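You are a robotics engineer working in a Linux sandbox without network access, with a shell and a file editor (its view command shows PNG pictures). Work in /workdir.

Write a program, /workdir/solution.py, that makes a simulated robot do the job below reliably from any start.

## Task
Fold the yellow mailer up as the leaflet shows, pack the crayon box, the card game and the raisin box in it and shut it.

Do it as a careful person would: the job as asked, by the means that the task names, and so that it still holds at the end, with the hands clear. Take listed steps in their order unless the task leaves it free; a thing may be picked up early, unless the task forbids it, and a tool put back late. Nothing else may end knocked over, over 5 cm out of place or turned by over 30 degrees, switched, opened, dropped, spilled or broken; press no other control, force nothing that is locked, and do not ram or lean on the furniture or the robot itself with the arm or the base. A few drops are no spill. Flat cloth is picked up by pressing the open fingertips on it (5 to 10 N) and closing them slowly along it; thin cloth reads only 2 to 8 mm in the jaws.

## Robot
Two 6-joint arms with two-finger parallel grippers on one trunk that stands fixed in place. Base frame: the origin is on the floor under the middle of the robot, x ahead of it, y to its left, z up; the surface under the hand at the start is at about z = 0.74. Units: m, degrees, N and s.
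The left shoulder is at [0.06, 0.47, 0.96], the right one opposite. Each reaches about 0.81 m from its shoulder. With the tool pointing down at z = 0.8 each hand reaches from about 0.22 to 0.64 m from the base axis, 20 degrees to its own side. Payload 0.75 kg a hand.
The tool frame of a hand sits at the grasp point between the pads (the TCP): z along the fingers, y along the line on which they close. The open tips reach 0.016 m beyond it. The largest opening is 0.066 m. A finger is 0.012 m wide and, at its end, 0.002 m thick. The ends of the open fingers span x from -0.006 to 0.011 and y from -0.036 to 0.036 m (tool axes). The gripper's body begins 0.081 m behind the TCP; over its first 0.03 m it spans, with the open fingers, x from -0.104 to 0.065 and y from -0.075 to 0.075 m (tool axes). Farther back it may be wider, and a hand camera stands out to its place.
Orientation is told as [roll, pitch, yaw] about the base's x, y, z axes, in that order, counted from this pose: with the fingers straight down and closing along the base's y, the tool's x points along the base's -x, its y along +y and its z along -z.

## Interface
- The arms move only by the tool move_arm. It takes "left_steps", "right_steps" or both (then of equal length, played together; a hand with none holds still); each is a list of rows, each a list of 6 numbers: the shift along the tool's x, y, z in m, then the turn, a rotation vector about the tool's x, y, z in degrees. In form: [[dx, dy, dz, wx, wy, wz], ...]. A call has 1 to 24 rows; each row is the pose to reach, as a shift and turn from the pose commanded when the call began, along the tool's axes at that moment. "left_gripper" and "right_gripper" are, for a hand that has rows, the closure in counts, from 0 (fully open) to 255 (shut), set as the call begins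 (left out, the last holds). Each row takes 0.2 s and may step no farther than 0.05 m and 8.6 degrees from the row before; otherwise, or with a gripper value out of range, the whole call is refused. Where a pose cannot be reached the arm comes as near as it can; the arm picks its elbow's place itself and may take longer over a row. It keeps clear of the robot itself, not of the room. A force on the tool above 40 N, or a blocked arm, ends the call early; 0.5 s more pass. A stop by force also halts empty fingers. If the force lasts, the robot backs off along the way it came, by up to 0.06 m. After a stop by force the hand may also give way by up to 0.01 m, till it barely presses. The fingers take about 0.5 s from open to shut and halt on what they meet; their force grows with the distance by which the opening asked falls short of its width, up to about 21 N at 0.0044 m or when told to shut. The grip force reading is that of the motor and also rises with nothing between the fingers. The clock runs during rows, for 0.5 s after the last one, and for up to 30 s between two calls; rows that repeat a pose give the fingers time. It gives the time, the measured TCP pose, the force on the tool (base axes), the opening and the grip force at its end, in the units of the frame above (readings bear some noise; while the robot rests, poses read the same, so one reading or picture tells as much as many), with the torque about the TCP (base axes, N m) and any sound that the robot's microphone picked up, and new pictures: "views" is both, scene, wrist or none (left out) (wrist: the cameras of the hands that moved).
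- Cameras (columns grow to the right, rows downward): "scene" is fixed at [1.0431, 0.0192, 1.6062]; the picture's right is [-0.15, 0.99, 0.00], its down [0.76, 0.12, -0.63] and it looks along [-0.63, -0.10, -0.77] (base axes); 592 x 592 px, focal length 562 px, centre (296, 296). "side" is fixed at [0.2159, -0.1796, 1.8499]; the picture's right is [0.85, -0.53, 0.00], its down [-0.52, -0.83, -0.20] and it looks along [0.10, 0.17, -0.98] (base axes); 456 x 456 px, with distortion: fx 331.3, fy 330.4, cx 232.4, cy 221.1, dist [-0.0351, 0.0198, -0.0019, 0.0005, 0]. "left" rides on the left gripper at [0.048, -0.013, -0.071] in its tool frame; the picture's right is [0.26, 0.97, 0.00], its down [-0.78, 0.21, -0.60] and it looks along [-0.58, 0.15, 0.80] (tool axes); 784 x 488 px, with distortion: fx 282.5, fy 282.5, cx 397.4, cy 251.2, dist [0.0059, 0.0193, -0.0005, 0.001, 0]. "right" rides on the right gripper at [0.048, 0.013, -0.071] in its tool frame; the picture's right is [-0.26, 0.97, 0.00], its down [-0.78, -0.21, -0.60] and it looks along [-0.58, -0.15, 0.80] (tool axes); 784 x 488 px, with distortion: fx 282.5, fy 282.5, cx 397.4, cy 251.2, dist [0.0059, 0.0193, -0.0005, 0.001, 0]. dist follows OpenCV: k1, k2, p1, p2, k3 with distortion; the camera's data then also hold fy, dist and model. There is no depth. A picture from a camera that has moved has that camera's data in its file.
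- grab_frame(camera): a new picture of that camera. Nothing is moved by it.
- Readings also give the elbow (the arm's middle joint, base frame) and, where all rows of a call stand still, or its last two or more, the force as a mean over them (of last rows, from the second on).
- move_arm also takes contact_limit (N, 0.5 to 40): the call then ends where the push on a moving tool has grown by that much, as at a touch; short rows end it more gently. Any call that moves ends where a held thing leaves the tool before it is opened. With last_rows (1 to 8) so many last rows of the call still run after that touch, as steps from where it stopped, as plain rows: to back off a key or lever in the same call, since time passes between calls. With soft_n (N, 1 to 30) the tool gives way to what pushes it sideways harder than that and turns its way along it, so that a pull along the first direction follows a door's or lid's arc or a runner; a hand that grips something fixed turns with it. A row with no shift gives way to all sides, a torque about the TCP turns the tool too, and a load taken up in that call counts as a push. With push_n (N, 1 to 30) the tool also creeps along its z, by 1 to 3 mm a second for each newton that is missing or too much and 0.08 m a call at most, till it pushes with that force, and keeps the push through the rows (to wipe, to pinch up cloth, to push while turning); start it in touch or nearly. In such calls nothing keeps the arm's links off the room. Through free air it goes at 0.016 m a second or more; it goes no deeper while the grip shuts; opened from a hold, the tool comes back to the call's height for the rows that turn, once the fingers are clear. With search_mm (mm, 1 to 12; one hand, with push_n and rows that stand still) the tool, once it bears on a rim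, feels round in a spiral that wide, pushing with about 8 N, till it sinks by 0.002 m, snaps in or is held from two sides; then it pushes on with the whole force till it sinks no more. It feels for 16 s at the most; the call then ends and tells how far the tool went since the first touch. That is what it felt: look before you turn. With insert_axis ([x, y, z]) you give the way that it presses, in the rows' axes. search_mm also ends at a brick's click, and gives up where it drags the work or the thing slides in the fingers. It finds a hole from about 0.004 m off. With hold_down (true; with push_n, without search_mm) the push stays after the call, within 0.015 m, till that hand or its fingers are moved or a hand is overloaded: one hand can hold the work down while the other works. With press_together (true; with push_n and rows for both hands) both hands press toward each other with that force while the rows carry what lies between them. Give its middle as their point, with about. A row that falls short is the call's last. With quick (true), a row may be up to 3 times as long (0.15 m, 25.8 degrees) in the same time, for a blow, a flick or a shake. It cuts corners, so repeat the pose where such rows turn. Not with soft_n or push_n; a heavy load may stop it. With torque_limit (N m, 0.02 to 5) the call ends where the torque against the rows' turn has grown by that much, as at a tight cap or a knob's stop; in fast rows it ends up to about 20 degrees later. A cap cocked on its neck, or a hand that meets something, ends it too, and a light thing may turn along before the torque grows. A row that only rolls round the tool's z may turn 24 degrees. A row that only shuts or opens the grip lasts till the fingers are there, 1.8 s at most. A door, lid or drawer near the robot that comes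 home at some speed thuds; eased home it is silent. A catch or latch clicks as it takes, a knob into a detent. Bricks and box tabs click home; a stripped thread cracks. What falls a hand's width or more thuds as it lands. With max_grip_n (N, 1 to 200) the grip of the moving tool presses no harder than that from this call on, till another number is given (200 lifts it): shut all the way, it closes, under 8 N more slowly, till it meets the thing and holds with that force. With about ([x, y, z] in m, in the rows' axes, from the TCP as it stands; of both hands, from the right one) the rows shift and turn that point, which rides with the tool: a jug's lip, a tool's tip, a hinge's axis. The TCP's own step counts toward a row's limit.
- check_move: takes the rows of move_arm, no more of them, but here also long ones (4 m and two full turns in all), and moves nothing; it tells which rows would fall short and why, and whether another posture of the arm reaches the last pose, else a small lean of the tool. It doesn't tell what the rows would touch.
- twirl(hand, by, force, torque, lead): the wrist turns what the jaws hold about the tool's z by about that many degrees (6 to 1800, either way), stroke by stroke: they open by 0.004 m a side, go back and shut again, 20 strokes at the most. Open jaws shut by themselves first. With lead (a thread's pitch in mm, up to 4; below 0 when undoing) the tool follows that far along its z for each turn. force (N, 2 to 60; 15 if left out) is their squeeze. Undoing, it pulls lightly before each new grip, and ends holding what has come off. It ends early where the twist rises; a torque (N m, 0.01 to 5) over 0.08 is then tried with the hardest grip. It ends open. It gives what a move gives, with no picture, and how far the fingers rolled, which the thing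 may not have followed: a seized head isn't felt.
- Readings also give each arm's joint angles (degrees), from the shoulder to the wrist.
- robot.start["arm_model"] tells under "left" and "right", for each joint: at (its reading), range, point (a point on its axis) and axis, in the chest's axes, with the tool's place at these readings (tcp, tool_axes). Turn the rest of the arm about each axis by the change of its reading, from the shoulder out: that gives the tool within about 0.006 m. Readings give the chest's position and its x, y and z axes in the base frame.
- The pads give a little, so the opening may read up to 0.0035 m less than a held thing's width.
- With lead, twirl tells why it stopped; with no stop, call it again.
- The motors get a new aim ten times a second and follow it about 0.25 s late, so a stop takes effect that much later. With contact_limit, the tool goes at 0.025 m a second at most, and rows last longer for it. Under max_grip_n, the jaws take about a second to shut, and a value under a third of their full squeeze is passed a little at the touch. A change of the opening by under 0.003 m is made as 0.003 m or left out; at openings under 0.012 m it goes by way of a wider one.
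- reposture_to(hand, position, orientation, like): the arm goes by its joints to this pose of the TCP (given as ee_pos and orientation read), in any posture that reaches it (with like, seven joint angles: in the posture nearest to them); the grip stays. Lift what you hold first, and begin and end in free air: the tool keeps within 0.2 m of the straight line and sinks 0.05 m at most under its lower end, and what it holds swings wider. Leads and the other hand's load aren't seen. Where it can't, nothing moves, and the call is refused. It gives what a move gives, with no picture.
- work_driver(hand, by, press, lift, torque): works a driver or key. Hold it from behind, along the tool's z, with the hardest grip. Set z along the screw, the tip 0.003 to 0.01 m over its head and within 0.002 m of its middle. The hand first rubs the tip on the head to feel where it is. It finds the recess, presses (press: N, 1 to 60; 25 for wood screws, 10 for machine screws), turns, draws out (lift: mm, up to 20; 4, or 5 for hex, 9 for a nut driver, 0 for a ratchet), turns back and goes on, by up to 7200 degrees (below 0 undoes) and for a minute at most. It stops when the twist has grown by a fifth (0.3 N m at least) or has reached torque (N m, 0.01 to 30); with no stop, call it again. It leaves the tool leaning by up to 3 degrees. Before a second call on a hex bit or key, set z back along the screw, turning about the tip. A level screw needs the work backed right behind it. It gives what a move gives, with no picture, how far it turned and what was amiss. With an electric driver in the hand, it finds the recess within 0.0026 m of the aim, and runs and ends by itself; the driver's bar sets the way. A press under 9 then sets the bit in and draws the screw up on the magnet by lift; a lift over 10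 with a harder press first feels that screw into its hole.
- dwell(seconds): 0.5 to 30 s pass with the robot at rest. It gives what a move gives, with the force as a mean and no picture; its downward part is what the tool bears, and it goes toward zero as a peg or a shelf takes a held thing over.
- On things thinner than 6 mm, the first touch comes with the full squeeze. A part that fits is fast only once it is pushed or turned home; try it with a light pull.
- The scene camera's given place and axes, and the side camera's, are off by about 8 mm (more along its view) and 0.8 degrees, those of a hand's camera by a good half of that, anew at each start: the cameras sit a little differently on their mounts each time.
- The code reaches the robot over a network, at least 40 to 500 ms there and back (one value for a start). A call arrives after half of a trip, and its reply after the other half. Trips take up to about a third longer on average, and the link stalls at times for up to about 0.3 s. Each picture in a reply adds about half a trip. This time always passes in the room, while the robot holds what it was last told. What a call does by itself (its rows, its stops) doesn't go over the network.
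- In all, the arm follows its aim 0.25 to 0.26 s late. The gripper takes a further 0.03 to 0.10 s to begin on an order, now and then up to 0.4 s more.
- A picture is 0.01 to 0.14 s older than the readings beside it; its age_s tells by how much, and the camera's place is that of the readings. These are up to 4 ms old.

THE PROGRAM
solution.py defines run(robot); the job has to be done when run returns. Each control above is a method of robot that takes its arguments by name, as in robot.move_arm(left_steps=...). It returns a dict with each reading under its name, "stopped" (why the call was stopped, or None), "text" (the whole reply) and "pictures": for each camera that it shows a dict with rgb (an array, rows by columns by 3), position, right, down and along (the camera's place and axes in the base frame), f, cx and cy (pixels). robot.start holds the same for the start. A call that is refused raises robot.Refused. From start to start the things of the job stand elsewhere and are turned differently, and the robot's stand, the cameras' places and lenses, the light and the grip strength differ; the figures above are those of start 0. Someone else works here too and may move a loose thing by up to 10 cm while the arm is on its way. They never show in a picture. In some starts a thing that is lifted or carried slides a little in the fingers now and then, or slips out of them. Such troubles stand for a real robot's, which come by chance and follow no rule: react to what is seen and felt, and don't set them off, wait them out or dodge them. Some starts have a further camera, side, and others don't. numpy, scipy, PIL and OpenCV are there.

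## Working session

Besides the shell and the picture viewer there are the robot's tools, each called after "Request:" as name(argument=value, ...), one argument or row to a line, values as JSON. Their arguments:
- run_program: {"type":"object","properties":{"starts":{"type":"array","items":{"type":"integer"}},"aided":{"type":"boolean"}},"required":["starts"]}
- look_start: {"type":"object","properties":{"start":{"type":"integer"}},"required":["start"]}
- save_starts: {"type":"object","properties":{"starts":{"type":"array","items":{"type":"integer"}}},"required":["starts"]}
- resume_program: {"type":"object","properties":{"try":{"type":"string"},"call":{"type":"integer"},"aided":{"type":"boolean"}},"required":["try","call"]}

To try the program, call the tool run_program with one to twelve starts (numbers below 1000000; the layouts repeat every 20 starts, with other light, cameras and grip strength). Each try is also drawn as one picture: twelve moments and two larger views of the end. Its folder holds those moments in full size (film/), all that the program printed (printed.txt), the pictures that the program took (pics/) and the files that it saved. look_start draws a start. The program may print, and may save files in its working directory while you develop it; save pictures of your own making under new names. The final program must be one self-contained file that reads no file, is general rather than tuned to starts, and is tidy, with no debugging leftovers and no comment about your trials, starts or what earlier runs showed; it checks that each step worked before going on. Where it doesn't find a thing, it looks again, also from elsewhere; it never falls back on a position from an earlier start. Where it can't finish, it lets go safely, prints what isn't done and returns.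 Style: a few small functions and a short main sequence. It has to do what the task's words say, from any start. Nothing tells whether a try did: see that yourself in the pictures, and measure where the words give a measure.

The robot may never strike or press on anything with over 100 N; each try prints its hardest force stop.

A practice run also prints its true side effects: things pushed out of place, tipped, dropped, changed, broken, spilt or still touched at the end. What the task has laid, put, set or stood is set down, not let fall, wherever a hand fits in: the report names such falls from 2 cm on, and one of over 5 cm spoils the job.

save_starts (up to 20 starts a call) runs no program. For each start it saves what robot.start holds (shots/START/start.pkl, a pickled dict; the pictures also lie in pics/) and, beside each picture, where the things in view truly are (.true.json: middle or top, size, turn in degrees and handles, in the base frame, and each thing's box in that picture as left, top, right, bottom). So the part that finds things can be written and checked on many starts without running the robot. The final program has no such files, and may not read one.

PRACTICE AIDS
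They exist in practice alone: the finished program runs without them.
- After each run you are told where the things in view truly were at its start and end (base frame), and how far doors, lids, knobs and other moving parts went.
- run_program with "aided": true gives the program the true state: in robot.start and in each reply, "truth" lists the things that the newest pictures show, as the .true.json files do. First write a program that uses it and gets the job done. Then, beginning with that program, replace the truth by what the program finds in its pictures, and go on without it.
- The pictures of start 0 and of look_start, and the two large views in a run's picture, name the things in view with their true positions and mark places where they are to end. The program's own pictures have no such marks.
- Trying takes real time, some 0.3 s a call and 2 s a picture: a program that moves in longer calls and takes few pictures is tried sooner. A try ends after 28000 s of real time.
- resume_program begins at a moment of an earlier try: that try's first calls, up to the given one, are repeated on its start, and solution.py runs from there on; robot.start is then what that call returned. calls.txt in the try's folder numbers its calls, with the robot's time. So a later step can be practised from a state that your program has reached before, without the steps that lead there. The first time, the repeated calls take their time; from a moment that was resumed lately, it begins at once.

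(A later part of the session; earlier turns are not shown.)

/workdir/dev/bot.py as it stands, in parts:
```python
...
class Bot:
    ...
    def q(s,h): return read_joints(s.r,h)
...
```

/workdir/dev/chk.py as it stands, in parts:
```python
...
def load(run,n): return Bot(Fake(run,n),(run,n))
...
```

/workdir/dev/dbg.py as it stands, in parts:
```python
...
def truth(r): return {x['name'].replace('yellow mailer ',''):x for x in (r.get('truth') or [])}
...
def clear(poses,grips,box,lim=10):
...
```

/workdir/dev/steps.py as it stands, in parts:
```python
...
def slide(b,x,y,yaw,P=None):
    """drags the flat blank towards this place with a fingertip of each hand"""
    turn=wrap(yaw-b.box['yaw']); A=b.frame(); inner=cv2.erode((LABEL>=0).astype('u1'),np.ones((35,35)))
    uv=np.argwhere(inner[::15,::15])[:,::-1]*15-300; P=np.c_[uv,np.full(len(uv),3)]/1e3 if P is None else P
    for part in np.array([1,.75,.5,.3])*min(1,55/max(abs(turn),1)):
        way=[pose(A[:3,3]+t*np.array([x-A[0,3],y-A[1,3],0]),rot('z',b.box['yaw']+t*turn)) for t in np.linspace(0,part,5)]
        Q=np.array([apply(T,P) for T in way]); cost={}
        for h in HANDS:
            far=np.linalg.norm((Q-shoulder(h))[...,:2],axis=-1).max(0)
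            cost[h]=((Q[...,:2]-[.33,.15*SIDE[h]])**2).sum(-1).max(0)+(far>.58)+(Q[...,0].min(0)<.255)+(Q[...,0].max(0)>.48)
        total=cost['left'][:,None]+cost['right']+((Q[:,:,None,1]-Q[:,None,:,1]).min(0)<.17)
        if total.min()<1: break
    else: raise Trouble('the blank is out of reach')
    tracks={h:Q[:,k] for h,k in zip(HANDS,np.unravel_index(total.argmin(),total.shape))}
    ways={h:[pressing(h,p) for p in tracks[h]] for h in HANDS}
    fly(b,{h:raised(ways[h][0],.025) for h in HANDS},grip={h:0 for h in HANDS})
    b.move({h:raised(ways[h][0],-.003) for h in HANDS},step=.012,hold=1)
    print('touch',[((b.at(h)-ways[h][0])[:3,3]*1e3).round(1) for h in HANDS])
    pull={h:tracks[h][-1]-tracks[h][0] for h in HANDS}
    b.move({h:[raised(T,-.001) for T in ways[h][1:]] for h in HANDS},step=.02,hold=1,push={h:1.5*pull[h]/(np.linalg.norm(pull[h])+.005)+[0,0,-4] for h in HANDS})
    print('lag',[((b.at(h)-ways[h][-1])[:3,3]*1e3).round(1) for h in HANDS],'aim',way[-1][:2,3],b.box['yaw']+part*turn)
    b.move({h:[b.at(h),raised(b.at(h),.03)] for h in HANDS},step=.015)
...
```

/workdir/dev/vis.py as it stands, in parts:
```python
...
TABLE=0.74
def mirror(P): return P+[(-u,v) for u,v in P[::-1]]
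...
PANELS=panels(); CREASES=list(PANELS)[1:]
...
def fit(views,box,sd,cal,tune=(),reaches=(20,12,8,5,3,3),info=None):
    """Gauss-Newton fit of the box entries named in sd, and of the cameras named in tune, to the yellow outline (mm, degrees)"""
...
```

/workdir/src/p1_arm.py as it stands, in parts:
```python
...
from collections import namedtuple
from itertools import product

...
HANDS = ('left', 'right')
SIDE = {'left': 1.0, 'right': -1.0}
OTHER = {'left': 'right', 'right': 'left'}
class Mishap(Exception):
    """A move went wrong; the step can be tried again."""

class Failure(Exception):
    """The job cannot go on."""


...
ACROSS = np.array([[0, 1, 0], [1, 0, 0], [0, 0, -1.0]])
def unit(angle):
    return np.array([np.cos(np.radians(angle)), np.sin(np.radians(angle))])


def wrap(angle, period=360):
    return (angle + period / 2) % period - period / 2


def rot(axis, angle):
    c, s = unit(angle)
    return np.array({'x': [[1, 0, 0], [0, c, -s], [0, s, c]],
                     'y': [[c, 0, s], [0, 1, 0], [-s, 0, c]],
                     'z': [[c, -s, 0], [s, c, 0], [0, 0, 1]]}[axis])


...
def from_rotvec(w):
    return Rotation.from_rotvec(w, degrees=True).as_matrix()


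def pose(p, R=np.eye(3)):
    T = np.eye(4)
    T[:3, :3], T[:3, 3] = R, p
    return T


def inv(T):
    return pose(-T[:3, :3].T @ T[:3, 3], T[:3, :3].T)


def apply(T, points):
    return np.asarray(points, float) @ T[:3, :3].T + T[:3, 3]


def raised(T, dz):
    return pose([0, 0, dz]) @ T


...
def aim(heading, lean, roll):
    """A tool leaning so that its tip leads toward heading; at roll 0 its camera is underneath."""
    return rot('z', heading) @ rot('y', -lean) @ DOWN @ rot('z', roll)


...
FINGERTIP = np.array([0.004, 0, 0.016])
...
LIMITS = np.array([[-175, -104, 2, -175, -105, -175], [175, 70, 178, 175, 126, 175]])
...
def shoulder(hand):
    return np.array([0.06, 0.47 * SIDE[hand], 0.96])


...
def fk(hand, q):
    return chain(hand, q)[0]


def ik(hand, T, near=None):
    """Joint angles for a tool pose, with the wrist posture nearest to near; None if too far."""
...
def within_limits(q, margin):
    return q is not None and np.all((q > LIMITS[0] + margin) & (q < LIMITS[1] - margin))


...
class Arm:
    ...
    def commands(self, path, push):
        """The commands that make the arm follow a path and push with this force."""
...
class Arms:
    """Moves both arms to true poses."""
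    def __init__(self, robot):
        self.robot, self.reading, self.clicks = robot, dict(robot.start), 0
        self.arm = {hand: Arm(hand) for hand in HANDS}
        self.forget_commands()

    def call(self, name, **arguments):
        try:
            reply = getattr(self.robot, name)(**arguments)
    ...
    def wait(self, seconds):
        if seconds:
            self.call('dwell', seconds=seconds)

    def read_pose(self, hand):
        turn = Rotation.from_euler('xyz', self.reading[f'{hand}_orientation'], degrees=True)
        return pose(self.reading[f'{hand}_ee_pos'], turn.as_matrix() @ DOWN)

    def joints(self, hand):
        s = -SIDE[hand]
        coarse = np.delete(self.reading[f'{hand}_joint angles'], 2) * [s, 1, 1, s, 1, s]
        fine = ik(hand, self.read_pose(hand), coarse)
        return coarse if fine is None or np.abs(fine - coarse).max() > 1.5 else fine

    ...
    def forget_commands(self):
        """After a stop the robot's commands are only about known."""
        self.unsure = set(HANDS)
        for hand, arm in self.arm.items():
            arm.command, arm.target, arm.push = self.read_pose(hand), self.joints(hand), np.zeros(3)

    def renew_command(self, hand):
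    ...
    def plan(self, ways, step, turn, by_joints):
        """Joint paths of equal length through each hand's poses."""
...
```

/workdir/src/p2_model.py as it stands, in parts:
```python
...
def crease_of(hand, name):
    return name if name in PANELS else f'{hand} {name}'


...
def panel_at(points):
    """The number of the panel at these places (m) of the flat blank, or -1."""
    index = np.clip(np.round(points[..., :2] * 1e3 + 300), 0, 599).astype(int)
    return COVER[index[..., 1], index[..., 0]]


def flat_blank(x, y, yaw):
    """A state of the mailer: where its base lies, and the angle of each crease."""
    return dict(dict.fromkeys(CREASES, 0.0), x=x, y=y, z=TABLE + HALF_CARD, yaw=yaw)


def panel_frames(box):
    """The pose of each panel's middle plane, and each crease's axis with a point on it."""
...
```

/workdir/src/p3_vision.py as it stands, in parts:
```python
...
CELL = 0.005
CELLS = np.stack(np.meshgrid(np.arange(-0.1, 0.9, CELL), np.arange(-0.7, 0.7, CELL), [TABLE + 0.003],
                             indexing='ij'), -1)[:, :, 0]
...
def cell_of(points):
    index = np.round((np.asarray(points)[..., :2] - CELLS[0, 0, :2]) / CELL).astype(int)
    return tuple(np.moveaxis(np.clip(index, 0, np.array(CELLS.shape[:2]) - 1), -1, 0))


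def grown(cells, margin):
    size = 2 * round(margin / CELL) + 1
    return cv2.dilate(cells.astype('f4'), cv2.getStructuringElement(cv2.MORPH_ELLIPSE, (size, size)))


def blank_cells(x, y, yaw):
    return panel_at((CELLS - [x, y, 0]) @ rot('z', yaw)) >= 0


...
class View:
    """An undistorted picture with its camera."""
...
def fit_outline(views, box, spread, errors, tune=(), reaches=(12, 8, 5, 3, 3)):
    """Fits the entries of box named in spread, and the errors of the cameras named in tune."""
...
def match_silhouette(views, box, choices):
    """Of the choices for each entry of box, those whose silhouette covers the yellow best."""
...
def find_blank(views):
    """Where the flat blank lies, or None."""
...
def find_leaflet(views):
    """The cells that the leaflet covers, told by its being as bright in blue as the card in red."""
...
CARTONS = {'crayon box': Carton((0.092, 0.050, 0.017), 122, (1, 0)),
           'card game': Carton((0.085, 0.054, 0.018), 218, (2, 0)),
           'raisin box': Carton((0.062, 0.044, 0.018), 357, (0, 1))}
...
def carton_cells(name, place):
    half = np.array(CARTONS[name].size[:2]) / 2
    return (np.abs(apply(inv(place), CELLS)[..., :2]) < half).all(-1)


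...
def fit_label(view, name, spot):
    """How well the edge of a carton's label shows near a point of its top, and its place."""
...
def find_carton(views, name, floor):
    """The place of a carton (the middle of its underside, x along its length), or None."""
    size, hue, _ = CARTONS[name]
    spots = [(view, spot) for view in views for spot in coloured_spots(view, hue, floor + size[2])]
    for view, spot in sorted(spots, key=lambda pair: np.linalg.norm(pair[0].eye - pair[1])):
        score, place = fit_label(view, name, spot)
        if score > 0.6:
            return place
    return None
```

```bash
cd /workdir/runs; for r in 032 036 054 055 062 065; do echo "== $r"; cut -c1-150 ${r}_start16/printed.txt | head -32; done
```

```text
== 032
52   pried LBE=50 | 306 3 -93 t0 l[0 4 2] r[ 0 -1  0] 
54 rest LBE=21 | 306 2 -93 t0 l[-1  2 -1] r[ 1 -1  0] 
58   swung70 LBE=77 | 305 1 -93 t0 l[-4  1  3] r[ 2 -1  0] 
60   swung118 LBE=120 | 305 1 -93 t0 l[-1  1  0] r[ 2 -1  0] 
62   swung166 LBE=170 | 305 1 -93 t0 l[ 1  0 -1] r[ 2 -1  0] 
70 ear LBE=89 | 305 0 -93 t0 l[ 0  2 -2] r[1 1 0] 
81   pried LBE=89 RBE=52 | 305 1 -92 t0 l[ 1 -1  0] r[-1  4  3] 
83 rest LBE=89 RBE=22 | 304 2 -92 t0 l[ 2 -2  0] r[-1  1  1] 
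87   swung70 LBE=89 RBE=82 | 304 2 -92 t0 l[ 2 -2  0] r[-5  0  5] 
89   swung118 LBE=89 RBE=122 | 304 2 -92 t0 l[ 2 -2  0] r[-1 -1  0] 
91   swung166 LBE=89 RBE=170 | 304 2 -92 t0 l[ 2 -2  0] r[ 1 -1 -2] 
99 ear LBE=89 RBE=89 | 304 3 -93 t0 l[ 0 -1  0] r[ 1  1 -2] 
Traceback (most recent call last):
  File "solution.py", line 526, in run
    hold(b,'left',60,8,0,20,-110); raise_back(b,'right',.1); let_go(b,'left',.1); peek(b,'back')
                                   ~~~~~~~~~~^^^^^^^^^^^^^^
  File "solution.py", line 472, in raise_back
    fly(b,{h:crank(0)[0]@pose([0,0,-.06])},grip={h:.04})
    ~~~^^^^^^^^^^^^^^^^^^^^^^^^^^^^^^^^^^^^^^^^^^^^^^^^^
  File "solution.py", line 366, in fly
    def fly(b,ways,**kw): return b.move(ways,swing=True,free=True,step=.045,turn=8,**kw)
                                 ~~~~~~^^^^^^^^^^^^^^^^^^^^^^^^^^^^^^^^^^^^^^^^^^^^^^^^^
  File "solution.py", line 257, in move
    if swing: n=max([n]+[int(np.abs(s.solve(h,to[h])-path[h][-1]).max()/turn)+1 for h in ways])
                                    ~~~~~~~^^^^^^^^^
  File "solution.py", line 245, in solve
    if q is None or np.any(q-off<LIM[:,0]+2) or np.any(q-off>LIM[:,1]-2): raise Trouble('the %s hand cannot reach %s %s'%(h,T[:3,3],q))
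                                                                          ^^^^^^^^^^^^^^^^^^^^^^^^^^^^^^^^^^^^^^^^^^^^^^^^^^^^^^^^^^^^^
== 036
pinch 0.002 33.8
107 92 back=87 LBE=89 RBE=87 | 303 4 -93 t0 l[1 0 0] r[-2 -1  4] 
117 back LBE=89 RBE=86 | 303 6 -92 t0 l[-2 -1  0] r[0 2 0] 
touch [array([ 1.4, -1.3,  1.4]), array([-1.1, -2.3,  0.7])]
lag [array([-2.2, -1.1,  1.1]), array([-3. ,  1.5,  0.2])] aim [0.4 0. ] -90.0
126 out LBE=89 RBE=86 | 394 3 -90 t0 l[ 0  0 -1] r[ 1 -1 -1] 
137   pried back=41 LBE=89 RBE=86 | 394 5 -89 t0 l[ 4 -4  0] r[ 5 13  2] hands:30
139 rest back=41 LBE=89 RBE=86 | 394 5 -89 t0 l[ 4 -4  0] r[ 0  0 -1] 
143   swung52 back=41 LBE=89 RBE=86 | 394 5 -89 t0 l[ 4 -4  0] r[ 4 14  4] 
145   swung112 back=41 LBE=89 RBE=86 | 394 5 -89 t0 l[ 4 -4  0] r[ 6 11  0] 
147   swung172 back=41 LBE=89 RBE=86 | 394 5 -89 t0 l[ 4 -4  0] r[ 4 -2 -5] r.fing~RBE:2 hands:14
151 front back=41 LBE=89 RBE=86 | 394 5 -89 t0 l[ 4 -4  0] r[ 1  0 -1] 
TEXT 152 None ["right hand out of reach, approached as far as the arm can: row 15 (row 15: the arm would meet the robot's body; short by 0.005 m and 4
Traceback (most recent call last):
  File "solution.py", line 527, in run
    fold_front_ear(b,h); let_go(b,other(h),.12); peek(b,'front ear')
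    ~~~~~~~~~~~~~~^^^^^
  File "solution.py", line 459, in fold_front_ear
    fly(b,{h:raised(T,.07)},grip={h:.04}); b.move({h:T},step=.02); pinch(b,h)
    ~~~^^^^^^^^^^^^^^^^^^^^^^^^^^^^^^^^^^
  File "solution.py", line 366, in fly
    def fly(b,ways,**kw): return b.move(ways,swing=True,free=True,step=.045,turn=8,**kw)
                                 ~~~~~~^^^^^^^^^^^^^^^^^^^^^^^^^^^^^^^^^^^^^^^^^^^^^^^^^
  File "solution.py", line 286, in move
    s.note(tag); raise Trouble('a move was stopped: %s'%r['stopped'])
                 ^^^^^^^^^^^^^^^^^^^^^^^^^^^^^^^^^^^^^^^^^^^^^^^^^^^^
<run_path>.Trouble: a move was stopped: None
== 054
pinch 0.0017 32.7
202   twisted front=87 back=41 LFE=-42 LBE=89 RFE=152 RBE=86 | 399 4 -87 t0 l[ 5 -1  0] r[1 0 1] hands:18
205   88 front=85 back=41 LFE=-42 LBE=89 RFE=90 RBE=86 | 399 5 -86 t0 l[5 0 0] r[-2 -3  0] 
209 ear front=85 back=41 LFE=-42 LBE=89 RFE=90 RBE=86 | 399 5 -86 t0 l[5 0 0] r[0 1 0] 
215   24 front=85 back=41 LFE=-42 LBE=89 RFE=90 RBE=86 RT=12 RI=12 | 399 5 -87 t0 l[5 0 0] r[ 3  2 -1] 
217   pried front=85 back=41 LFE=-42 LBE=89 RFE=90 RBE=86 RO=9 RT=19 RI=58 | 399 5 -87 t0 l[5 0 0] r[-5 -3 -1] 
220 rest front=85 back=41 LFE=-42 LBE=89 RFE=90 RBE=86 RT=5 RI=26 | 399 5 -87 t0 l[5 0 0] r[-1  1 -2] 
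pinch 0.0023 33.4
231   twisted front=85 back=41 LFE=151 LBE=89 RFE=90 RBE=86 RI=26 | 397 4 -85 t0 l[ 1 -2  0] r[ 3 -2 -1] hands:18
234   88 front=85 back=41 LFE=91 LBE=89 RFE=90 RBE=86 | 397 4 -85 t0 l[-3 -6 -1] r[ 3 -2 -1] 
238 ear front=85 back=41 LFE=90 LBE=89 RFE=90 RBE=86 RI=26 | 397 4 -85 t0 l[ 0  0 -1] r[ 3 -2 -1] 
244   24 front=85 back=41 LFE=90 LBE=89 LT=11 LI=11 RFE=90 RBE=86 | 397 3 -85 t0 l[ 1  0 -1] r[ 3 -2  0] 
246   pried front=85 back=41 LFE=90 LBE=89 LT=12 LI=73 RFE=90 RBE=86 | 397 3 -85 t0 l[-4  0  2] r[ 3 -2  0] 
248 rest front=85 back=41 LFE=90 LBE=89 LT=1 LI=35 RFE=90 RBE=86 | 397 3 -85 t0 l[-2  0  0] r[ 3 -2  0] 
255 free LFE=90 LBE=89 LT=1 LI=35 RFE=90 RBE=86 RT=5 RI=26 | 396 1 -85 t0 l[-1  0 -1] r[ 0  1 -2] 
== 055
pinch 0.0017 33.1
261 stood front=85 back=80 LFE=90 LBE=88 LT=1 LI=35 | 397 -1 -84 t0 l[-1  0  2] r[ 0  1 -2] 
264 under[] back=80 LFE=90 LBE=88 LT=1 LI=35 RFE=90 RO=4 RT=15 RI=52 | 397 0 -85 t0 l[-1  0  2] r[0 0 1] 
266 35[] back=80 LFE=90 LBE=89 LT=1 RFE=90 RBE=86 RO=32 RT=16 RI=46 | 396 0 -85 t0 l[-1  0  2] r[4 2 2] 
268 85[] LFE=90 LBE=91 LT=1 RFE=90 RBE=87 RO=81 RT=9 RI=30 | 392 2 -88 t0 l[-2  1  2] r[-1 -2  1] 
272 pressed LFE=90 LBE=94 LT=1 RFE=90 RBE=89 RW=-1 RO=81 RT=9 RI=30 | 391 2 -87 t0 l[ 0 -4 -2] r[-2 -3  1] 
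274 over[] LFE=90 LBE=95 LO=1 LT=1 RFE=90 RBE=90 RW=-5 RO=89 RT=10 RI=36 | 389 3 -88 t0 l[ 0 -5 -3] r[4 5 2] 
276 over2[] LFE=90 LBE=95 LO=1 LT=1 RFE=90 RBE=90 RW=-5 RO=90 RT=19 RI=48 | 389 3 -88 t0 l[ 0 -5 -3] r[5 5 3] 
278 top[] LFE=90 LBE=95 LO=1 LT=1 RFE=92 RBE=95 RW=-3 RO=90 RT=43 RI=52 | 389 3 -88 t0 l[ 0 -4 -2] r[5 5 5] 
280 top2[] LFE=90 LBE=95 LO=1 LT=1 RFE=92 RBE=94 RW=-2 RO=90 RT=64 RI=53 | 389 3 -88 t0 l[ 0 -4 -2] r[3 4 4] 
282 24[] LFE=90 LBE=94 LO=1 LT=1 RFE=91 RBE=90 RW=-2 RO=90 RT=67 RI=76 | 389 3 -88 t0 l[ 0 -4 -2] r[2 1 2] 
284 12[] LFE=90 LBE=95 LO=1 LT=1 RFE=91 RBE=90 RW=-2 RO=90 RT=68 RI=84 | 389 3 -88 t0 l[ 0 -4 -2] r[ 1 -4 -1] 
286 0[] front=84 LFE=90 LBE=95 LO=1 LT=1 RFE=91 RBE=90 RO=90 RT=69 RI=91 | 389 3 -88 t0 l[ 0 -4 -2] r[ 1 -6 -3] r.fing~RO:4 hands:30
288 shut[] back=91 LFE=90 LBE=95 LO=1 LT=1 RFE=90 RBE=90 RO=90 RT=68 RI=112 | 390 5 -88 t1 l[ 1 -4 -2] r[-3 -4 -2] r.fing~RT:1 r.d405~RW:7
time_s: 536.0
left_ee_pos: [0.401, 0.0921, 0.7948]
left_orientation: [3.9, 34.7, -172.1]
left_contact_force: [0.4, 2.3, 21.0]
left_mean force: [0.7, 1.84, 21.41]
left_wrist_torque: [0.11, -0.25, -0.15]
left_width: 0.002
left_finger_force: 32.8
left_joint angles: [59.2, 36.4, 0.0, 97.4, -51.4, 39.5, -75.2]
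left_elbow: [0.176, 0.2759, 1.166]
right_ee_pos: [0.3705, -0.0941, 0.7881]
right_orientation: [1.5, -18.0, 0.5]
right_contact_force: [5.1, 10.6, -6.5]
right_mean force: [5.44, 10.63, -5.73]
right_wrist_torque: [-0.09, 0.38, -0.26]
right_width: 0.0083
right_finger_force: 32.4
right_joint angles: [56.1, 34.4, 0.0, 96.3, -22.0, 39.7, 71.2]
== 062
354 over[] LFE=90 LBE=90 LO=90 LT=11 LI=58 RFE=90 RBE=90 RO=90 RT=80 RI=99 | 376 0 -88 t0 l[-5  0  4] r[ 2 -2  0] 
356 over2[] LFE=90 LBE=90 LO=90 LT=19 LI=67 RFE=90 RBE=90 RO=90 RT=80 RI=99 | 376 0 -88 t0 l[-3  0  5] r[ 2 -2 -1] 
358 iron[] front=88 LFE=90 LBE=90 LO=89 LT=84 LI=36 RFE=90 RBE=90 RO=90 RT=80 RI=99 | 376 0 -88 t0 l[-4  0  4] r[ 1 -2 -1] 
360 iron2[] front=88 LFE=93 LBE=93 LO=90 LT=83 LI=36 RFE=90 RBE=90 RO=90 RT=80 RI=99 | 376 0 -88 t0 l[0 0 4] r[ 2 -2 -1] 
[75.7407 -7.7943 73.0051]
363 rest[] front=88 back=90 LO=52 LT=48 LI=36 RFE=90 RBE=90 RO=90 RT=80 RI=99 | 375 -1 -88 t0 l[-1  1  3] r[ 2 -3  0] r.fing~RI:4
365 set[] front=88 LFE=90 LBE=89 LO=52 LT=48 LI=36 RFE=90 RBE=90 RO=90 RT=80 RI=99 | 375 -1 -88 t0 l[0 2 0] r[ 2 -3  0] 
367 up[] front=88 LFE=90 LBE=90 LO=90 LT=48 LI=36 RFE=90 RBE=90 RO=90 RT=80 RI=99 | 375 -1 -88 t0 l[-1  0  2] r[ 2 -3 -1] 
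369 32[] front=88 LFE=90 LBE=90 LO=90 LT=59 LI=41 RFE=90 RBE=90 RO=90 RT=80 RI=99 | 376 -1 -89 t0 l[-1  0  3] r[ 3 -3 -1] l.d405~LW:9
371 12[] front=88 LFE=90 LBE=90 LO=89 LT=90 LI=59 RFE=90 RBE=90 RO=90 RT=80 RI=99 | 376 -2 -89 t0 l[0 0 2] r[ 3 -3 -1] l.d405~lid:4
373 0[] front=88 LFE=90 LBE=90 LO=90 LT=98 LI=63 RFE=90 RBE=90 RO=90 RT=80 RI=99 | 376 -2 -89 t0 l[ 0 -3  0] r[ 3 -3 -1] l.fing~LO:2 l.d405~lid:4 hand
375 shut[] front=88 LFE=90 LBE=90 LO=90 LT=71 LI=109 RFE=90 RBE=90 RO=90 RT=80 RI=99 | 376 -2 -89 t0 l[-1 -3  1] r[ 3 -2 -1] l.fing~LT:1 l.d405~LW:3 h
379 down['heard: click, click'] front=89 back=90 LFE=90 LBE=90 LO=90 LT=81 LI=100 RFE=90 RBE=90 RO=90 RT=80 RI=99 | 376 -2 -89 t0 l[-1 -3  7] r[ 3 -2 
382 out front=89 back=90 LO=90 LT=82 LI=98 RFE=90 RBE=90 RO=90 RT=80 RI=99 | 375 -2 -88 t0 l[2 0 0] r[ 3 -3 -1] l.d405~tuck:3
388 done LO=90 LT=82 LI=98 RFE=90 RBE=90 RW=-1 RO=90 RT=80 RI=99 | 374 -3 -89 t0 l[-2 -3  0] r[-1  1  0] 
== 065
pinch 0.0017 32.8
457 tuck38 back=90 lid=8 tuck=29 LT=82 RFE=90 RBE=90 RW=-1 RO=90 RT=80 RI=99 | 381 -2 -88 t0 l[0 0 0] r[-1 -4  0] r.fing~tuck:2
460 tuck76 front=89 back=90 lid=8 tuck=67 RFE=90 RBE=90 RW=-1 RO=90 RT=80 RI=99 | 384 -1 -87 t0 l[0 0 0] r[-1 -4  0] r.fing~tuck:3
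463 tuck115 front=89 back=91 lid=9 tuck=104 LT=82 RFE=90 RBE=90 RW=-1 RO=90 RT=80 RI=99 | 387 -2 -86 t0 l[0 0 0] r[-1 -3 -1] r.fing~tuck:0
469 tuck rest lid=1 tuck=54 LO=90 LT=82 LI=98 RFE=90 RBE=90 RW=-1 RO=90 RT=80 RI=99 | 383 -4 -88 t0 l[0 0 0] r[1 0 1] 
pinch 0.002 33.0
steady [-15.7068 -57.1034  45.8539]
475 held front=89 back=91 LO=90 LT=82 LI=98 RFE=90 RBE=90 RW=-1 RO=90 RT=80 RI=99 | 384 -4 -88 t1 l[ 0 -1  0] r[ 1 -1  1] 
479 wing26[] front=91 back=91 lid=7 LT=82 LI=98 RFE=90 RBE=90 RW=23 RO=90 RT=80 RI=99 | 384 -4 -88 t3 l[ 1 -1  0] r[ 1 -3 -1] l.rail~tuck:7
481 wing53[] front=91 back=91 lid=7 LT=82 LI=98 RFE=90 RBE=90 RW=49 RO=90 RT=80 RI=99 | 384 -4 -88 t3 l[ 0 -1  0] r[ 1 -3  0] l.rail~tuck:8
483 wing80[] front=89 back=91 lid=2 LT=82 LI=98 RFE=90 RBE=90 RW=85 RO=90 RT=80 RI=99 | 384 -4 -88 t2 l[ 0 -1  0] r[-2 -1  2] 
485 wing106[] front=88 back=90 lid=-1 tuck=54 LI=98 RFE=90 RBE=90 RW=112 RO=90 RT=80 RI=99 | 384 -4 -88 t0 l[ 1 -1  0] r[-2 -1  2] l.fing~front:4
487 wing133[] front=88 back=90 lid=-3 tuck=54 LI=98 RFE=90 RBE=90 RW=136 RO=90 RT=80 RI=99 | 384 -4 -88 t0 l[ 1 -1  0] r[-1  1  1] l.fing~front:4
489 wing160[] front=88 back=89 lid=-4 tuck=54 LI=98 RFE=90 RBE=90 RW=162 RO=90 RT=80 RI=99 | 384 -4 -88 t0 l[ 1 -1  0] r[ 4  4 -1] l.fing~front:4 hand
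492 back[] front=88 back=89 LO=90 LT=82 LI=98 RFE=90 RBE=90 RW=98 RO=90 RT=80 RI=99 | 384 -3 -88 t0 l[ 1 -1  0] r[ 1 -1 -2] l.fing~front:4
495 wing rest front=88 back=89 lid=-1 LO=90 LT=82 LI=98 RFE=90 RBE=90 RW=98 RO=90 RT=80 RI=99 | 384 -3 -88 t0 l[ 1 -1  0] r[ 2  0 -1] l.fing~front:4
498 free lid=-1 LBE=90 LO=90 LT=82 LI=98 RBE=90 RW=98 RO=90 RT=80 RI=99 | 384 -3 -88 t0 l[-1  2  2] r[ 2  0 -1] 
pinch 0.0017 33.0
steady [-14.3076 -56.498   43.4885]
508 wing26[] front=91 back=91 lid=7 LBE=90 LW=19 LO=90 LT=82 LI=98 RO=90 RT=80 RI=99 | 384 -4 -88 t3 l[ 1 -4 -1] r[ 1 -1 -1] r.fing~front:2 r.rail~tuc
510 wing53[] front=91 back=91 lid=7 LBE=90 LW=43 LO=90 LT=82 LI=98 RO=90 RT=80 RI=99 | 384 -4 -88 t3 l[ 1 -2  0] r[ 1 -1 -1] r.fing~front:2 r.rail~tuc
512 wing80[] front=90 back=91 lid=3 LBE=90 LW=80 LO=90 LT=82 LI=98 RO=90 RT=80 RI=99 | 385 -4 -88 t2 l[-1  0  2] r[ 1 -1  0] r.fing~front:1
514 wing106[] front=88 back=90 lid=-1 tuck=54 LBE=90 LW=110 LO=90 LT=82 LI=98 RT=80 RI=99 | 385 -4 -88 t0 l[-1 -2  1] r[ 1 -1  0] r.fing~front:2
516 wing133[] front=88 back=89 lid=-3 tuck=54 LBE=90 LW=138 LO=90 LT=82 LI=98 RT=80 RI=99 | 384 -4 -88 t0 l[-1  1  1] r[ 1 -1  0] r.fing~front:1
518 wing160[] front=88 back=89 lid=-4 tuck=54 LBE=90 LW=166 LO=90 LT=82 LI=98 RT=80 RI=99 | 384 -5 -88 t0 l[3 3 1] r[ 1 -2  0] r.fing~front:1 hands:26
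521 back[] front=88 back=89 lid=-1 LBE=90 LW=100 LO=90 LT=82 LI=98 RO=90 RT=80 RI=99 | 384 -5 -88 t0 l[ 0 -2 -1] r[ 2 -1  0] r.fing~front:1
524 wing rest front=88 back=89 lid=-1 LBE=90 LW=100 LO=90 LT=82 LI=98 RO=90 RT=80 RI=99 | 384 -5 -88 t0 l[ 1 -1 -1] r[ 2 -1  0] r.fing~front:1
528 end lid=-1 LBE=90 LW=100 LO=90 LT=82 LI=98 RBE=90 RW=98 RO=90 RT=80 RI=99 | 384 -5 -88 t0 l[ 1 -2 -1] r[-1  2  0] 
```

```bash
cd /workdir/src; python - <<'E'
s=open('p1_arm.py').read()
s=s.replace('''class Failure(Exception):''','''class Slip(Mishap):
    """What the fingers held has left them."""


class Failure(Exception):''')
s=s.replace('''        for hand, arm in self.arm.items():
            arm.command, arm.target, arm.push = self.read_pose(hand), self.joints(hand), np.zeros(3)
''','''        for hand, arm in self.arm.items():
            arm.command = arm.commands([self.joints(hand)] * 3, np.zeros(3))[-1]
''')
s=s.replace('''                self.forget_commands()
                raise Mishap(reply['stopped'] or 'a move fell short')
''','''                self.forget_commands()
                why = reply['stopped'] or 'a move fell short'
                raise (Slip if 'left the tool' in why else Mishap)(why)
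''')
open('p1_arm.py','w').write(s)
s=open('p3_vision.py').read()
s=s.replace('''    for view, spot in sorted(spots, key=lambda pair: np.linalg.norm(pair[0].eye - pair[1])):
        score, place = fit_label(view, name, spot)
        if score > 0.6:
            return place
    return None
''','''    best = 0.6, None
    for view, spot in sorted(spots, key=lambda pair: np.linalg.norm(pair[0].eye - pair[1])):
        if best[0] < 0.75:
            best = max(best, fit_label(view, name, spot), key=lambda fit: fit[0])
    return best[1]
''')
open('p3_vision.py','w').write(s)
E
cat > p4_job.py <<'E'
# ---------------------------------------------------------------- the robot at the table

# Posts to look from: x, y, z, heading, lean and roll.
LOOKOUT = (0.34, -0.205, 0.99, 90, 35, 95)
SURVEY = [LOOKOUT, (0.33, -0.25, 0.95, 85, 28, -30), (0.42, -0.14, 0.84, 110, 40, 0),
          (0.30, -0.14, 0.84, 30, 10, -100), (0.42, -0.17, 0.85, 120, 45, 90),
          (0.30, -0.15, 0.84, 85, 30, 90), (0.29, -0.15, 0.87, 10, 20, -20),
          (0.36, -0.14, 0.84, 60, 5, 130), LOOKOUT]
SEARCH = [(0.38, -0.38, 1.0, 0, 0, 0), (0.40, -0.24, 1.0, 0, 0, 0), (0.36, -0.30, 1.0, 90, 0, 180),
          (0.48, -0.42, 0.95, 0, 15, 0)]


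class Hand:
    """One hand at work on the mailer."""

    def __init__(self, job, name):
        self.job, self.arms, self.name = job, job.arms, name
        self.mirror = np.array([-SIDE[name], 1, 1])
        self.bearing = 0

    @property
    def other(self):
        return self.job.hands[OTHER[self.name]]

    def at(self):
        return self.arms.at(self.name)

    def goal(self):
        return self.arms.goal(self.name)

    def opening(self):
        return self.arms.opening(self.name)

    def folds(self, **angles):
        return {crease_of(self.name, crease): angle for crease, angle in angles.items()}

    def angle(self, crease):
        return self.job.box[crease_of(self.name, crease)]

    def panel(self, on='base', **angles):
        frames = panel_frames({**self.job.box, **self.folds(**angles)})[0]
        return frames[crease_of(self.name, on)] @ pose([0, 0, -HALF_CARD])

    def local(self, point):
        return apply(inv(self.panel()), point) * self.mirror * 1e3

    def spot(self, p, on, **angles):
        """Where a point of the flat blank comes to when its panel is folded."""
        return self.local(apply(self.panel(on, **angles), self.mirror * p / 1e3))

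    def tip(self, p, lean=0, tilt=0, turn=0, finger=0, head=0, on='base', **angles):
        """The pose with a fingertip at p on a panel; lean is to the side and tilt to the front."""
        m = self.mirror[0]
        R = rot('z', head) @ rot('x', tilt) @ rot('y', lean) @ rot('z', turn) @ ACROSS
        T = pose(self.mirror * p / 1e3, np.diag(self.mirror) @ R @ np.diag([1, m, 1]))
        return self.panel(on, **angles) @ T @ pose(-FINGERTIP - [0, m * finger / 1e3, 0])

    def post(self, x, y, z, heading, lean, roll):
        m = self.mirror[0]
        return pose([x, m * y + self.job.site[1], z], aim(m * heading, lean, m * roll))

    def move(self, way, push=(0, 0, 0), grip=None, **options):
        """Moves with this push, which the other hand answers if it holds the mailer."""
        force = self.panel()[:3, :3] @ (self.mirror * push)
        ways, pushes, other = {self.name: way}, {self.name: force}, self.other
        if other.bearing and not options.get('free'):
            ways[other.name], pushes[other.name] = other.goal(), (*-force[:2], -other.bearing)
        return self.arms.move(ways, None if grip is None else {self.name: grip}, pushes, **options)

    def fly(self, way, grip=None, **options):
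        return self.arms.fly({self.name: way}, grip=None if grip is None else {self.name: grip},
                             **options)

    def jaws(self, opening, **options):
        self.arms.jaws(self.name, opening, **options)

    def gate(self, T):
        """A pose beside the mailer from which T is reached straight, where the wrist can turn."""
        u, _, z = self.local(T[:3, 3])
        back = shoulder(self.name) - T[:3, 3]
        return pose([*back[:2] / abs(back[1]) * max(0, 190 - u) / 1e3, max(0, 125 - z) / 1e3]) @ T

    def approach(self, T, grip):
        self.fly(self.gate(T), grip, max_grip_n=200)
        self.move(T, free=True)

    def pinch(self, what):
        self.jaws(0)
        if not 0.8 < self.opening() < 4.5:
            raise Mishap(f'the fingers missed {what}')

    def bear(self, force):
        self.move(self.at(), (0, 0, -force))
        self.bearing = force

    def withdraw(self):
        """Lets go and draws the hand out of the mailer's way."""
        self.bearing, T = 0, self.at()
        rise = max(0, TABLE + 0.125 - T[2, 3])
        out = T @ pose([0, 0, -rise / 2])
        up = raised(out, rise + T[2, 3] - out[2, 3])
        if np.allclose(self.gate(up), T):
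            return
        if 0.8 < self.opening() < 12:
            self.move(T, grip=self.opening() + 15, rest=2)
        self.move([T, out, up, self.gate(up)], step=20)


class Job:
    """The robot, and what it knows of the things on the table."""

    def __init__(self, robot):
        self.arms = Arms(robot)
        self.hands = {name: Hand(self, name) for name in HANDS}
        self.fixed = [camera for camera in robot.start['pictures'] if camera not in HANDS]
        self.errors = {camera: np.zeros(12 if camera in HANDS else 6)
                       for camera in (*HANDS, *self.fixed)}
        self.box, self.leaflet, self.views = None, None, []
        self.site = np.array([0.30, 0, -90])  # where the blank is worked on: x, y and yaw
        self.cartons, self.packed, self.locked = {}, {}, set()

    @property
    def floor(self):
        return self.box['z'] - HALF_CARD

    @property
    def place(self):
        return np.array([self.box['x'], self.box['y'], self.box['yaw']])

    def views_in(self, reply):
        return [View(camera, picture, self.arms.joints(camera) if camera in HANDS else None,
                     self.errors) for camera, picture in reply['pictures'].items()]

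    def views_from(self, post):
        ways = {name: hand.post(*post) for name, hand in self.hands.items() if not hand.bearing}
        return self.views_in(self.arms.fly(ways, views='wrist'))

    def fixed_views(self):
        return [view for camera in self.fixed
                for view in self.views_in(self.arms.call('grab_frame', camera=camera))]

    def survey(self):
        """Learns the errors of the arms and cameras by looking at the flat blank from all sides."""
        for _ in range(3):
            views = [view for post in SURVEY for view in self.views_from(post)]
            first, last = find_blank(views[:2]), find_blank(views[-2:])
            if not (first and last) or np.hypot(first['x'] - last['x'], first['y'] - last['y']) < 0.012:
                break
        self.views = views + self.fixed_views()
        box = find_blank(self.views)
        if box is None:
            raise Failure('the mailer is nowhere to be seen')
        self.box = fit_outline(self.views, box, dict(x=20, y=20, z=2, yaw=5), self.errors,
                               list(self.errors), (30, 20, 12, 8, 5, 3, 3))
        for hand, arm in self.arms.arm.items():
            arm.offset = self.errors[hand][6:]
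        self.leaflet = find_leaflet(self.views)

    def look(self, expected=None):
        """Finds the mailer again and measures the creases that are expected to have changed."""
        expected, shifts = expected or {}, np.arange(-20, 21)
        self.views = self.views_from(LOOKOUT) + self.fixed_views()
        choices = {'x': self.box['x'] + 0.005 * shifts, 'y': self.box['y'] + 0.005 * shifts,
                   'yaw': self.box['yaw'] + 2 * shifts, **dict.fromkeys(expected, 50 + 4 * shifts)}
        box = match_silhouette(self.views, {**self.box, **expected}, choices)
        spread = {crease: 2 for crease in ('front', 'back') if box[crease] > 20}
        spread.update(dict.fromkeys(expected, 10), x=10, y=10, yaw=4)
        self.box = fit_outline(self.views, box, spread, self.errors)

    def withdraw(self):
        for hand in sorted(self.hands.values(), key=lambda hand: hand.bearing) * 2:
            with suppress(Mishap):
                hand.withdraw()

    def attempt(self, what, action, done, expected=None, tries=3):
        """Does a step, looks at the outcome and repeats the step until it has worked."""
        for _ in range(tries):
            if done():
                return
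            try:
                action()
            except Mishap as mishap:
                print(f'{what}: {mishap}')
            self.withdraw()
            self.look(expected)
        if not done():
            raise Failure(f'{what} did not work')


E
cat > p5_move.py <<'E'
# ---------------------------------------------------------------- moving cartons

HAND_CORNERS = np.array([(x, s * y, z) for xs, y, z in (
    ((-6, 11), 36, 16), ((-18, 18), 45, -14), ((-27, 27), 57, -55), ((-35, 35), 75, -81),
    ((-35, 35), 75, -111), ((-104, -70), 23, -81), ((-104,), 23, -125), ((65,), 25, -64),
    ((-35, 35), 35, -235)) for x in xs for s in (-1, 0, 1)]) / 1e3
PACKING_GRIPS = [(0, 17, 0), (180, 17, 0)]
OTHER_GRIPS = [(flip, tilt, lean) for lean in (0, 12, -12) for tilt in (5, 17, 30, 42)
               for flip in (0, 180)]


def gripping(place, grip):
    """The hand's pose round a carton, its jaws on the long sides."""
    flip, tilt, lean = grip
    R = rot('z', flip - 90) @ rot('y', lean) @ rot('x', tilt) @ ACROSS
    return place @ pose([0, 0, 0.007 + 0.0004 * abs(lean)], R) @ pose([-0.0025, 0, -0.016])


def heights_around(job, name):
    """How high all but this carton stands over each cell of the table."""
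    heights = np.cumsum(job.leaflet, 0) * CELL * 1.2
    heights[CELLS[..., 0] < 0.175] = 0.095
    for panel, T in panel_frames(job.box)[0].items():
        corners = apply(T, CORNERS[panel])
        outline = np.column_stack(cell_of(corners)[::-1])
        heights = np.maximum(heights, cv2.fillPoly(0 * heights, [outline], corners[:, 2].max() - TABLE))
    for other, place in job.cartons.items():
        heights = np.maximum(heights, 0.018 * carton_cells(other, place) * (other != name))
    return job.floor + grown(heights, 0.01)


def usable_grips(hand, place, grips, heights):
    """Those of the grips for which the arm has reach and the hand has room at this place."""
    def usable(T):
        corners = apply(T, HAND_CORNERS)
        return ((corners[:, 2] > heights[cell_of(corners)]).all()
                and all(within_limits(ik(hand.name, raised(T, dz)), 8) for dz in (-0.015, 0.08)))

    return [grip for grip in grips if usable(gripping(place, grip))]


def locate(job, name):
    """Finds a carton on the table, looking from further posts if need be."""
    place = find_carton(job.views, name, job.floor)
    for post in SEARCH:
        if place is None:
            place = find_carton(job.views_from(post) + job.fixed_views(), name, job.floor)
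    if place is None:
        raise Failure(f'the {name} is nowhere to be seen')
    job.cartons[name] = place
    return job.hands['left' if place[1, 3] > job.site[1] else 'right']


def check_hold(hand, name):
    if abs(hand.opening() + 1 - CARTONS[name].size[1] * 1e3) > 3.5:
        raise Slip(f'the {name} is not in the fingers')


def pick_up(hand, name, grips):
    """Closes in on a carton by sight and lifts it; gives the grip that was used."""
    job = hand.job
    for height in (0.08, 0.03, 0):
        place = job.cartons[name]
        grips = usable_grips(hand, place, grips, heights_around(job, name))[:1]
        if not grips:
            raise Mishap(f'there is no room to grip the {name}')
        T = gripping(place, grips[0])
        if height:
            reply = hand.fly(raised(T, height), 66, views='wrist')
            seen = find_carton(job.views_in(reply), name, job.floor)
            if seen is None or np.linalg.norm((seen - place)[:3, 3]) > height / 2:
                raise Mishap(f'the {name} is not where it was')
            job.cartons[name] = seen @ pose([0, 0, 0], rot('z', 180 * (seen[:, 0] @ place[:, 0] < 0)))
    hand.move([raised(T, 0.02), T], step=12)
    hand.jaws(0, rest=5, max_grip_n=8)
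    hand.move(raised(T, 0.04), step=20)
    check_hold(hand, name)
    return grips[0]


def set_down(hand, name, T):
    check_hold(hand, name)
    hand.move([raised(T, 0.012), raised(T, -0.002)], step=12)
    hand.jaws(CARTONS[name].size[1] * 1e3 + 7, rest=3)
    hand.move(raised(T, 0.035), step=20)


def carry(hand, name, grips, deliver):
    """Picks a carton up and delivers it; if that is cut short, the carton is laid back."""
    grip = pick_up(hand, name, grips)
    try:
        deliver(grip)
    except Mishap:
        check_hold(hand, name)
        T = gripping(hand.job.cartons[name], grip)
        hand.withdraw()
        hand.fly(raised(T, 0.04))
        set_down(hand, name, T)
        raise


def park(hand, name, keep_off):
    """Lays a carton down at the side, off these cells."""
    job = hand.job
    heights = heights_around(job, name)
    taken = grown((heights > job.floor + 0.001) | keep_off | work_cells(job), 0.02) > 0
    places = [pose([x, SIDE[hand.name] * y, job.floor], rot('z', yaw))
              for x in np.arange(0.27, 0.53, 0.025) for y in np.arange(0.28, 0.44, 0.025)
              for yaw in range(0, 360, 45)]
    places.sort(key=lambda place: np.abs((place - job.cartons[name]) * [0.03, 0, 0, 1]).sum())

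    def deliver(grip):
        for place in places:
            if (not taken[carton_cells(name, place)].any() and usable_grips(hand, place, [grip], heights)
                    and usable_grips(hand, place, PACKING_GRIPS, grown(heights, 0.015))):
                hand.fly(raised(gripping(place, grip), 0.04))
                set_down(hand, name, gripping(place, grip))
                job.cartons[name] = place
                return
        raise Mishap(f'there is no free place for the {name}')

    carry(hand, name, PACKING_GRIPS + OTHER_GRIPS, deliver)


def clear_away(job, cells):
    """Parks the cartons that lie on these cells."""
    for name in CARTONS:
        def is_clear():
            seen = find_carton(job.views, name, job.floor)
            if seen is not None:
                job.cartons[name] = seen
            return not cells[carton_cells(name, job.cartons[name])].any()

        job.attempt(f'clearing the {name} away', lambda: park(locate(job, name), name, cells), is_clear, tries=5)


def is_packed(job, name):
    base = panel_frames(job.box)[0]['base']
    for level in (0.003, 0.021, 0.039)[:len(job.packed) + 1]:
        place = find_carton(job.views, name, job.floor + level)
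        if place is not None and (np.abs(apply(inv(base), place[:3, 3])[:2]) < (0.07, 0.04)).all():
            job.packed[name] = place
            job.cartons.pop(name, None)
            return True
    return False


def pack(job, name):
    """Lays a carton into the tray, on the side where the pile is lower."""
    hand = locate(job, name)
    if not usable_grips(hand, job.cartons[name], PACKING_GRIPS, heights_around(job, name)):
        park(hand, name, work_cells(job))

    def seat(u, v, z):
        return hand.panel() @ pose(hand.mirror * (u, v, z) / 1e3, rot('z', 90))

    def pile(u):
        cells = carton_cells(name, seat(u, 4, 0))
        return 3 + 18 * sum(cells[carton_cells(*packed)].any() for packed in job.packed.items())

    def way(*points):
        return [gripping(seat(*point), PACKING_GRIPS[0]) for point in points]

    def deliver(_):
        u = min((33, -33), key=pile)
        hand.fly(way((215, -20, 45)))
        hand.move(way((170, -20, 85), (u, -15, 85), (u, 2, 75)), free=True)
        set_down(hand, name, *way((u, 4, pile(u))))
        hand.move(way((u, -5, 85), (190, -20, 110)))

    carry(hand, name, PACKING_GRIPS, deliver)


# ---------------------------------------------------------------- laying the blank out

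def places_between(start, end, part=1.0, count=5):
    change = np.r_[end[:2] - start[:2], wrap(end[2] - start[2])]
    return start + np.linspace(0, part, count)[:, None] * change


def swept_cells(start, end):
    return grown(np.any([blank_cells(*place) for place in places_between(start, end, 1, 15)], 0), 0.015) > 0


def work_cells(job):
    """The cells that the mailer and the hands need during the folding."""
    u, v, _ = np.moveaxis((CELLS - [*job.site[:2], 0]) @ rot('z', job.site[2]), -1, 0)
    return (np.abs(u) < 0.265) & (v < 0.32)


def choose_site(job):
    """The place nearest to the middle at which the blank can be turned clear of the leaflet."""
    leaflet = CELLS[grown(job.leaflet, 0.005) > 0]

    def cost(site):
        turning = places_between(np.r_[site[:2], job.box['yaw']], site)[4 - 4 * must_swivel(job, site):]
        overlap = max((panel_at((leaflet - [x, y, 0]) @ rot('z', yaw)) >= 0).sum() for x, y, yaw in turning)
        return overlap + (((site - job.site) / [0.015, 0.04, 6])**2).sum()

    sites = job.site + list(product((0, -0.01, -0.02), np.arange(-3, 4) * 0.02, range(-12, 13, 4)))
    return min(sites, key=cost)


def must_swivel(job, goal):
    return abs(wrap(goal[2] - job.box['yaw'])) > 30


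def drag_tracks(job, goal, spots):
    """For each hand, the track of the spot of the blank by which it is best dragged toward goal."""
    turn = abs(wrap(goal[2] - job.box['yaw']))
    for part in np.array([1, 0.75, 0.5, 0.3]) * min(1, 55 / max(turn, 1)):
        way = places_between(job.place, goal, part)
        tracks = np.array([apply(pose([x, y, job.floor], rot('z', yaw)), spots) for x, y, yaw in way])
        x, y, cost = tracks[..., 0], tracks[..., 1], {}
        for hand in HANDS:
            far = np.linalg.norm((tracks - shoulder(hand))[..., :2], axis=-1)
            cost[hand] = ((x - 0.33)**2 + (y - 0.15 * SIDE[hand])**2
                          + ((far > 0.58) | (x < 0.255) | (x > 0.48))).max(0)
        total = cost['left'][:, None] + cost['right'] + ((y[:, :, None] - y[:, None]).min(0) < 0.17)
        if total.min() < 1:
            return way[-1], dict(zip(HANDS, tracks.swapaxes(0, 1)[list(np.unravel_index(total.argmin(), total.shape))]))
    raise Mishap('the blank is out of reach')


def drag(job, goal, spots):
    """Drags the blank toward goal with a fingertip of each hand."""
    def pressing(hand, point):
        x, y, _ = point - shoulder(hand)
        return pose(point, aim(np.degrees(np.arctan2(y, x)), 15, -90 * SIDE[hand])) @ pose(-FINGERTIP)

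    end, tracks = drag_tracks(job, goal, spots)
    ways = {hand: [pressing(hand, point) for point in track] for hand, track in tracks.items()}
    pulls = {hand: track[-1] - track[0] for hand, track in tracks.items()}
    job.arms.fly({hand: raised(way[0], 0.025) for hand, way in ways.items()},
                 grip=dict.fromkeys(HANDS, 0), max_grip_n=200)
    job.arms.move({hand: raised(way[0], -0.003) for hand, way in ways.items()}, step=12)
    job.arms.move({hand: [raised(T, -0.001) for T in way[1:]] for hand, way in ways.items()}, step=20,
                  push={hand: 1.5 * pull / (np.linalg.norm(pull) + 0.005) + [0, 0, -4]
                        for hand, pull in pulls.items()})
    job.arms.move({hand: [job.arms.at(hand), raised(job.arms.at(hand), 0.03)] for hand in HANDS}, step=15)
    job.box.update(zip(('x', 'y', 'yaw'), end))


def slide(job, goal, spots, tolerance=(0.01, 3)):
    def arrived():
        return (np.linalg.norm((job.place - goal)[:2]) < tolerance[0]
                and abs(wrap(job.box['yaw'] - goal[2])) < tolerance[1])

    job.attempt('sliding the blank', lambda: drag(job, goal, spots), arrived, tries=8)


def lay_out(job):
    """Brings the blank to lie square in front of the robot, with the cartons out of the way."""
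    job.survey()
    for name in CARTONS:
        locate(job, name)
    job.site = choose_site(job)
    inside = cv2.erode((COVER >= 0).astype('u1'), np.ones((35, 35)))
    spots = np.array([(u * 15 - 300, v * 15 - 300, 3) for v, u in np.argwhere(inside[::15, ::15])]) / 1e3
    if must_swivel(job, job.site):
        middle = np.r_[job.site[:2], job.box['yaw']]
        clear_away(job, swept_cells(job.place, middle))
        slide(job, middle, spots, (0.04, 20))
    clear_away(job, swept_cells(job.place, job.site))
    slide(job, job.site, spots)
    job.survey()
    clear_away(job, work_cells(job))


E
cat > p6_fold.py <<'E'
# ---------------------------------------------------------------- folding the tray

# A crease springs back by about half of its fold, and by less once it has been held a while.
SETTING_TIME = 30
Flap = namedtuple('Flap', 'root out length')
BACK_EAR = Flap((94.8, 85), np.array([1, 0]), 52.2)
FRONT_MIDDLE = Flap((20, -56.5), np.array([0, -1]), 64.5)
FRONT_END = Flap((60, -56.5), np.array([0, -1]), 64.5)
INNER_WALL = Flap((166.7, 0), np.array([1, 0]), 66)


def hold_down(hand, u, v, lean, tilt, turn):
    T = hand.tip((u, v, 3), lean, tilt, turn)
    hand.approach(raised(T, 0.11), 0)
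    hand.move([raised(T, dz) for dz in (0.02, 0.005, -0.0015)])
    hand.bear(11)


def hold_base(hand):
    hold_down(hand, 35, 20, 22, 0, 100)


def finger_at(hand, flap, r, z, lean, gap=60, side=0):
    """The open hand with its outer fingertip r out from a flap's crease and z up."""
    p = np.r_[flap.root + r * flap.out, z]
    return hand.tip(p, lean, 0, 180, -gap / 2) if flap.out[0] else hand.tip(p, side, lean, -90, gap / 2)


def touch_edge(hand, flap, lean):
    """Sets a fingertip on the table against a flap's edge; gives poses that follow the edge up."""
    hand.move(finger_at(hand, flap, flap.length + 7, 15, lean), free=True)
    hand.move(finger_at(hand, flap, flap.length + 7, -1.5, lean), step=12)
    table = (hand.at() - hand.goal())[2, 3] * 1e3 - 1.5

    def arc(*angles, off=0):
        return [finger_at(hand, flap, *flap.length * unit(a) + [off, table], lean) for a in angles]

    hand.move(arc(0), -3.2 * np.r_[flap.out, 1], step=4)
    return arc


def pry(hand, flap, top=48, stiff=False):
    """Starts a flat flap by a finger's friction on its edge; a stiff one is loosened first."""
    inward = -np.r_[flap.out, 0]
    hand.approach(finger_at(hand, flap, flap.length + 7, 100, 18), 60)
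    if stiff:
        arc = touch_edge(hand, flap, 7)
        hand.move(arc(5, 10, 14), 3.2 * inward, step=4)
        hand.move(arc(9, 3), 3.2 * inward, step=4)
        hand.move(arc(3, off=7), step=4)
    arc = touch_edge(hand, flap, 14 if stiff else 8)
    hand.move(arc(8, 16, 24), 3.2 * inward, step=4)
    hand.move(arc(*np.arange(top, 30, -12)[::-1]), 2 * inward, step=15)
    hand.move(arc(top, off=flap.length * (unit(top / 2) - unit(top))[0] + 14), step=15)


def swing(hand, flap, start, end, force, lean, over, gap=60, side=0):
    """Turns a started flap on, its edge lying on the leaning finger; gives the finger's poses."""
    over = min(over, (flap.length * unit(start)[1] - 2) / unit(lean)[0])

    def under(a, gap=gap, side=side):
        r, z = flap.length * unit(a) - over * unit(max(90 - lean, a)) + 1.5 * unit(a - 90)
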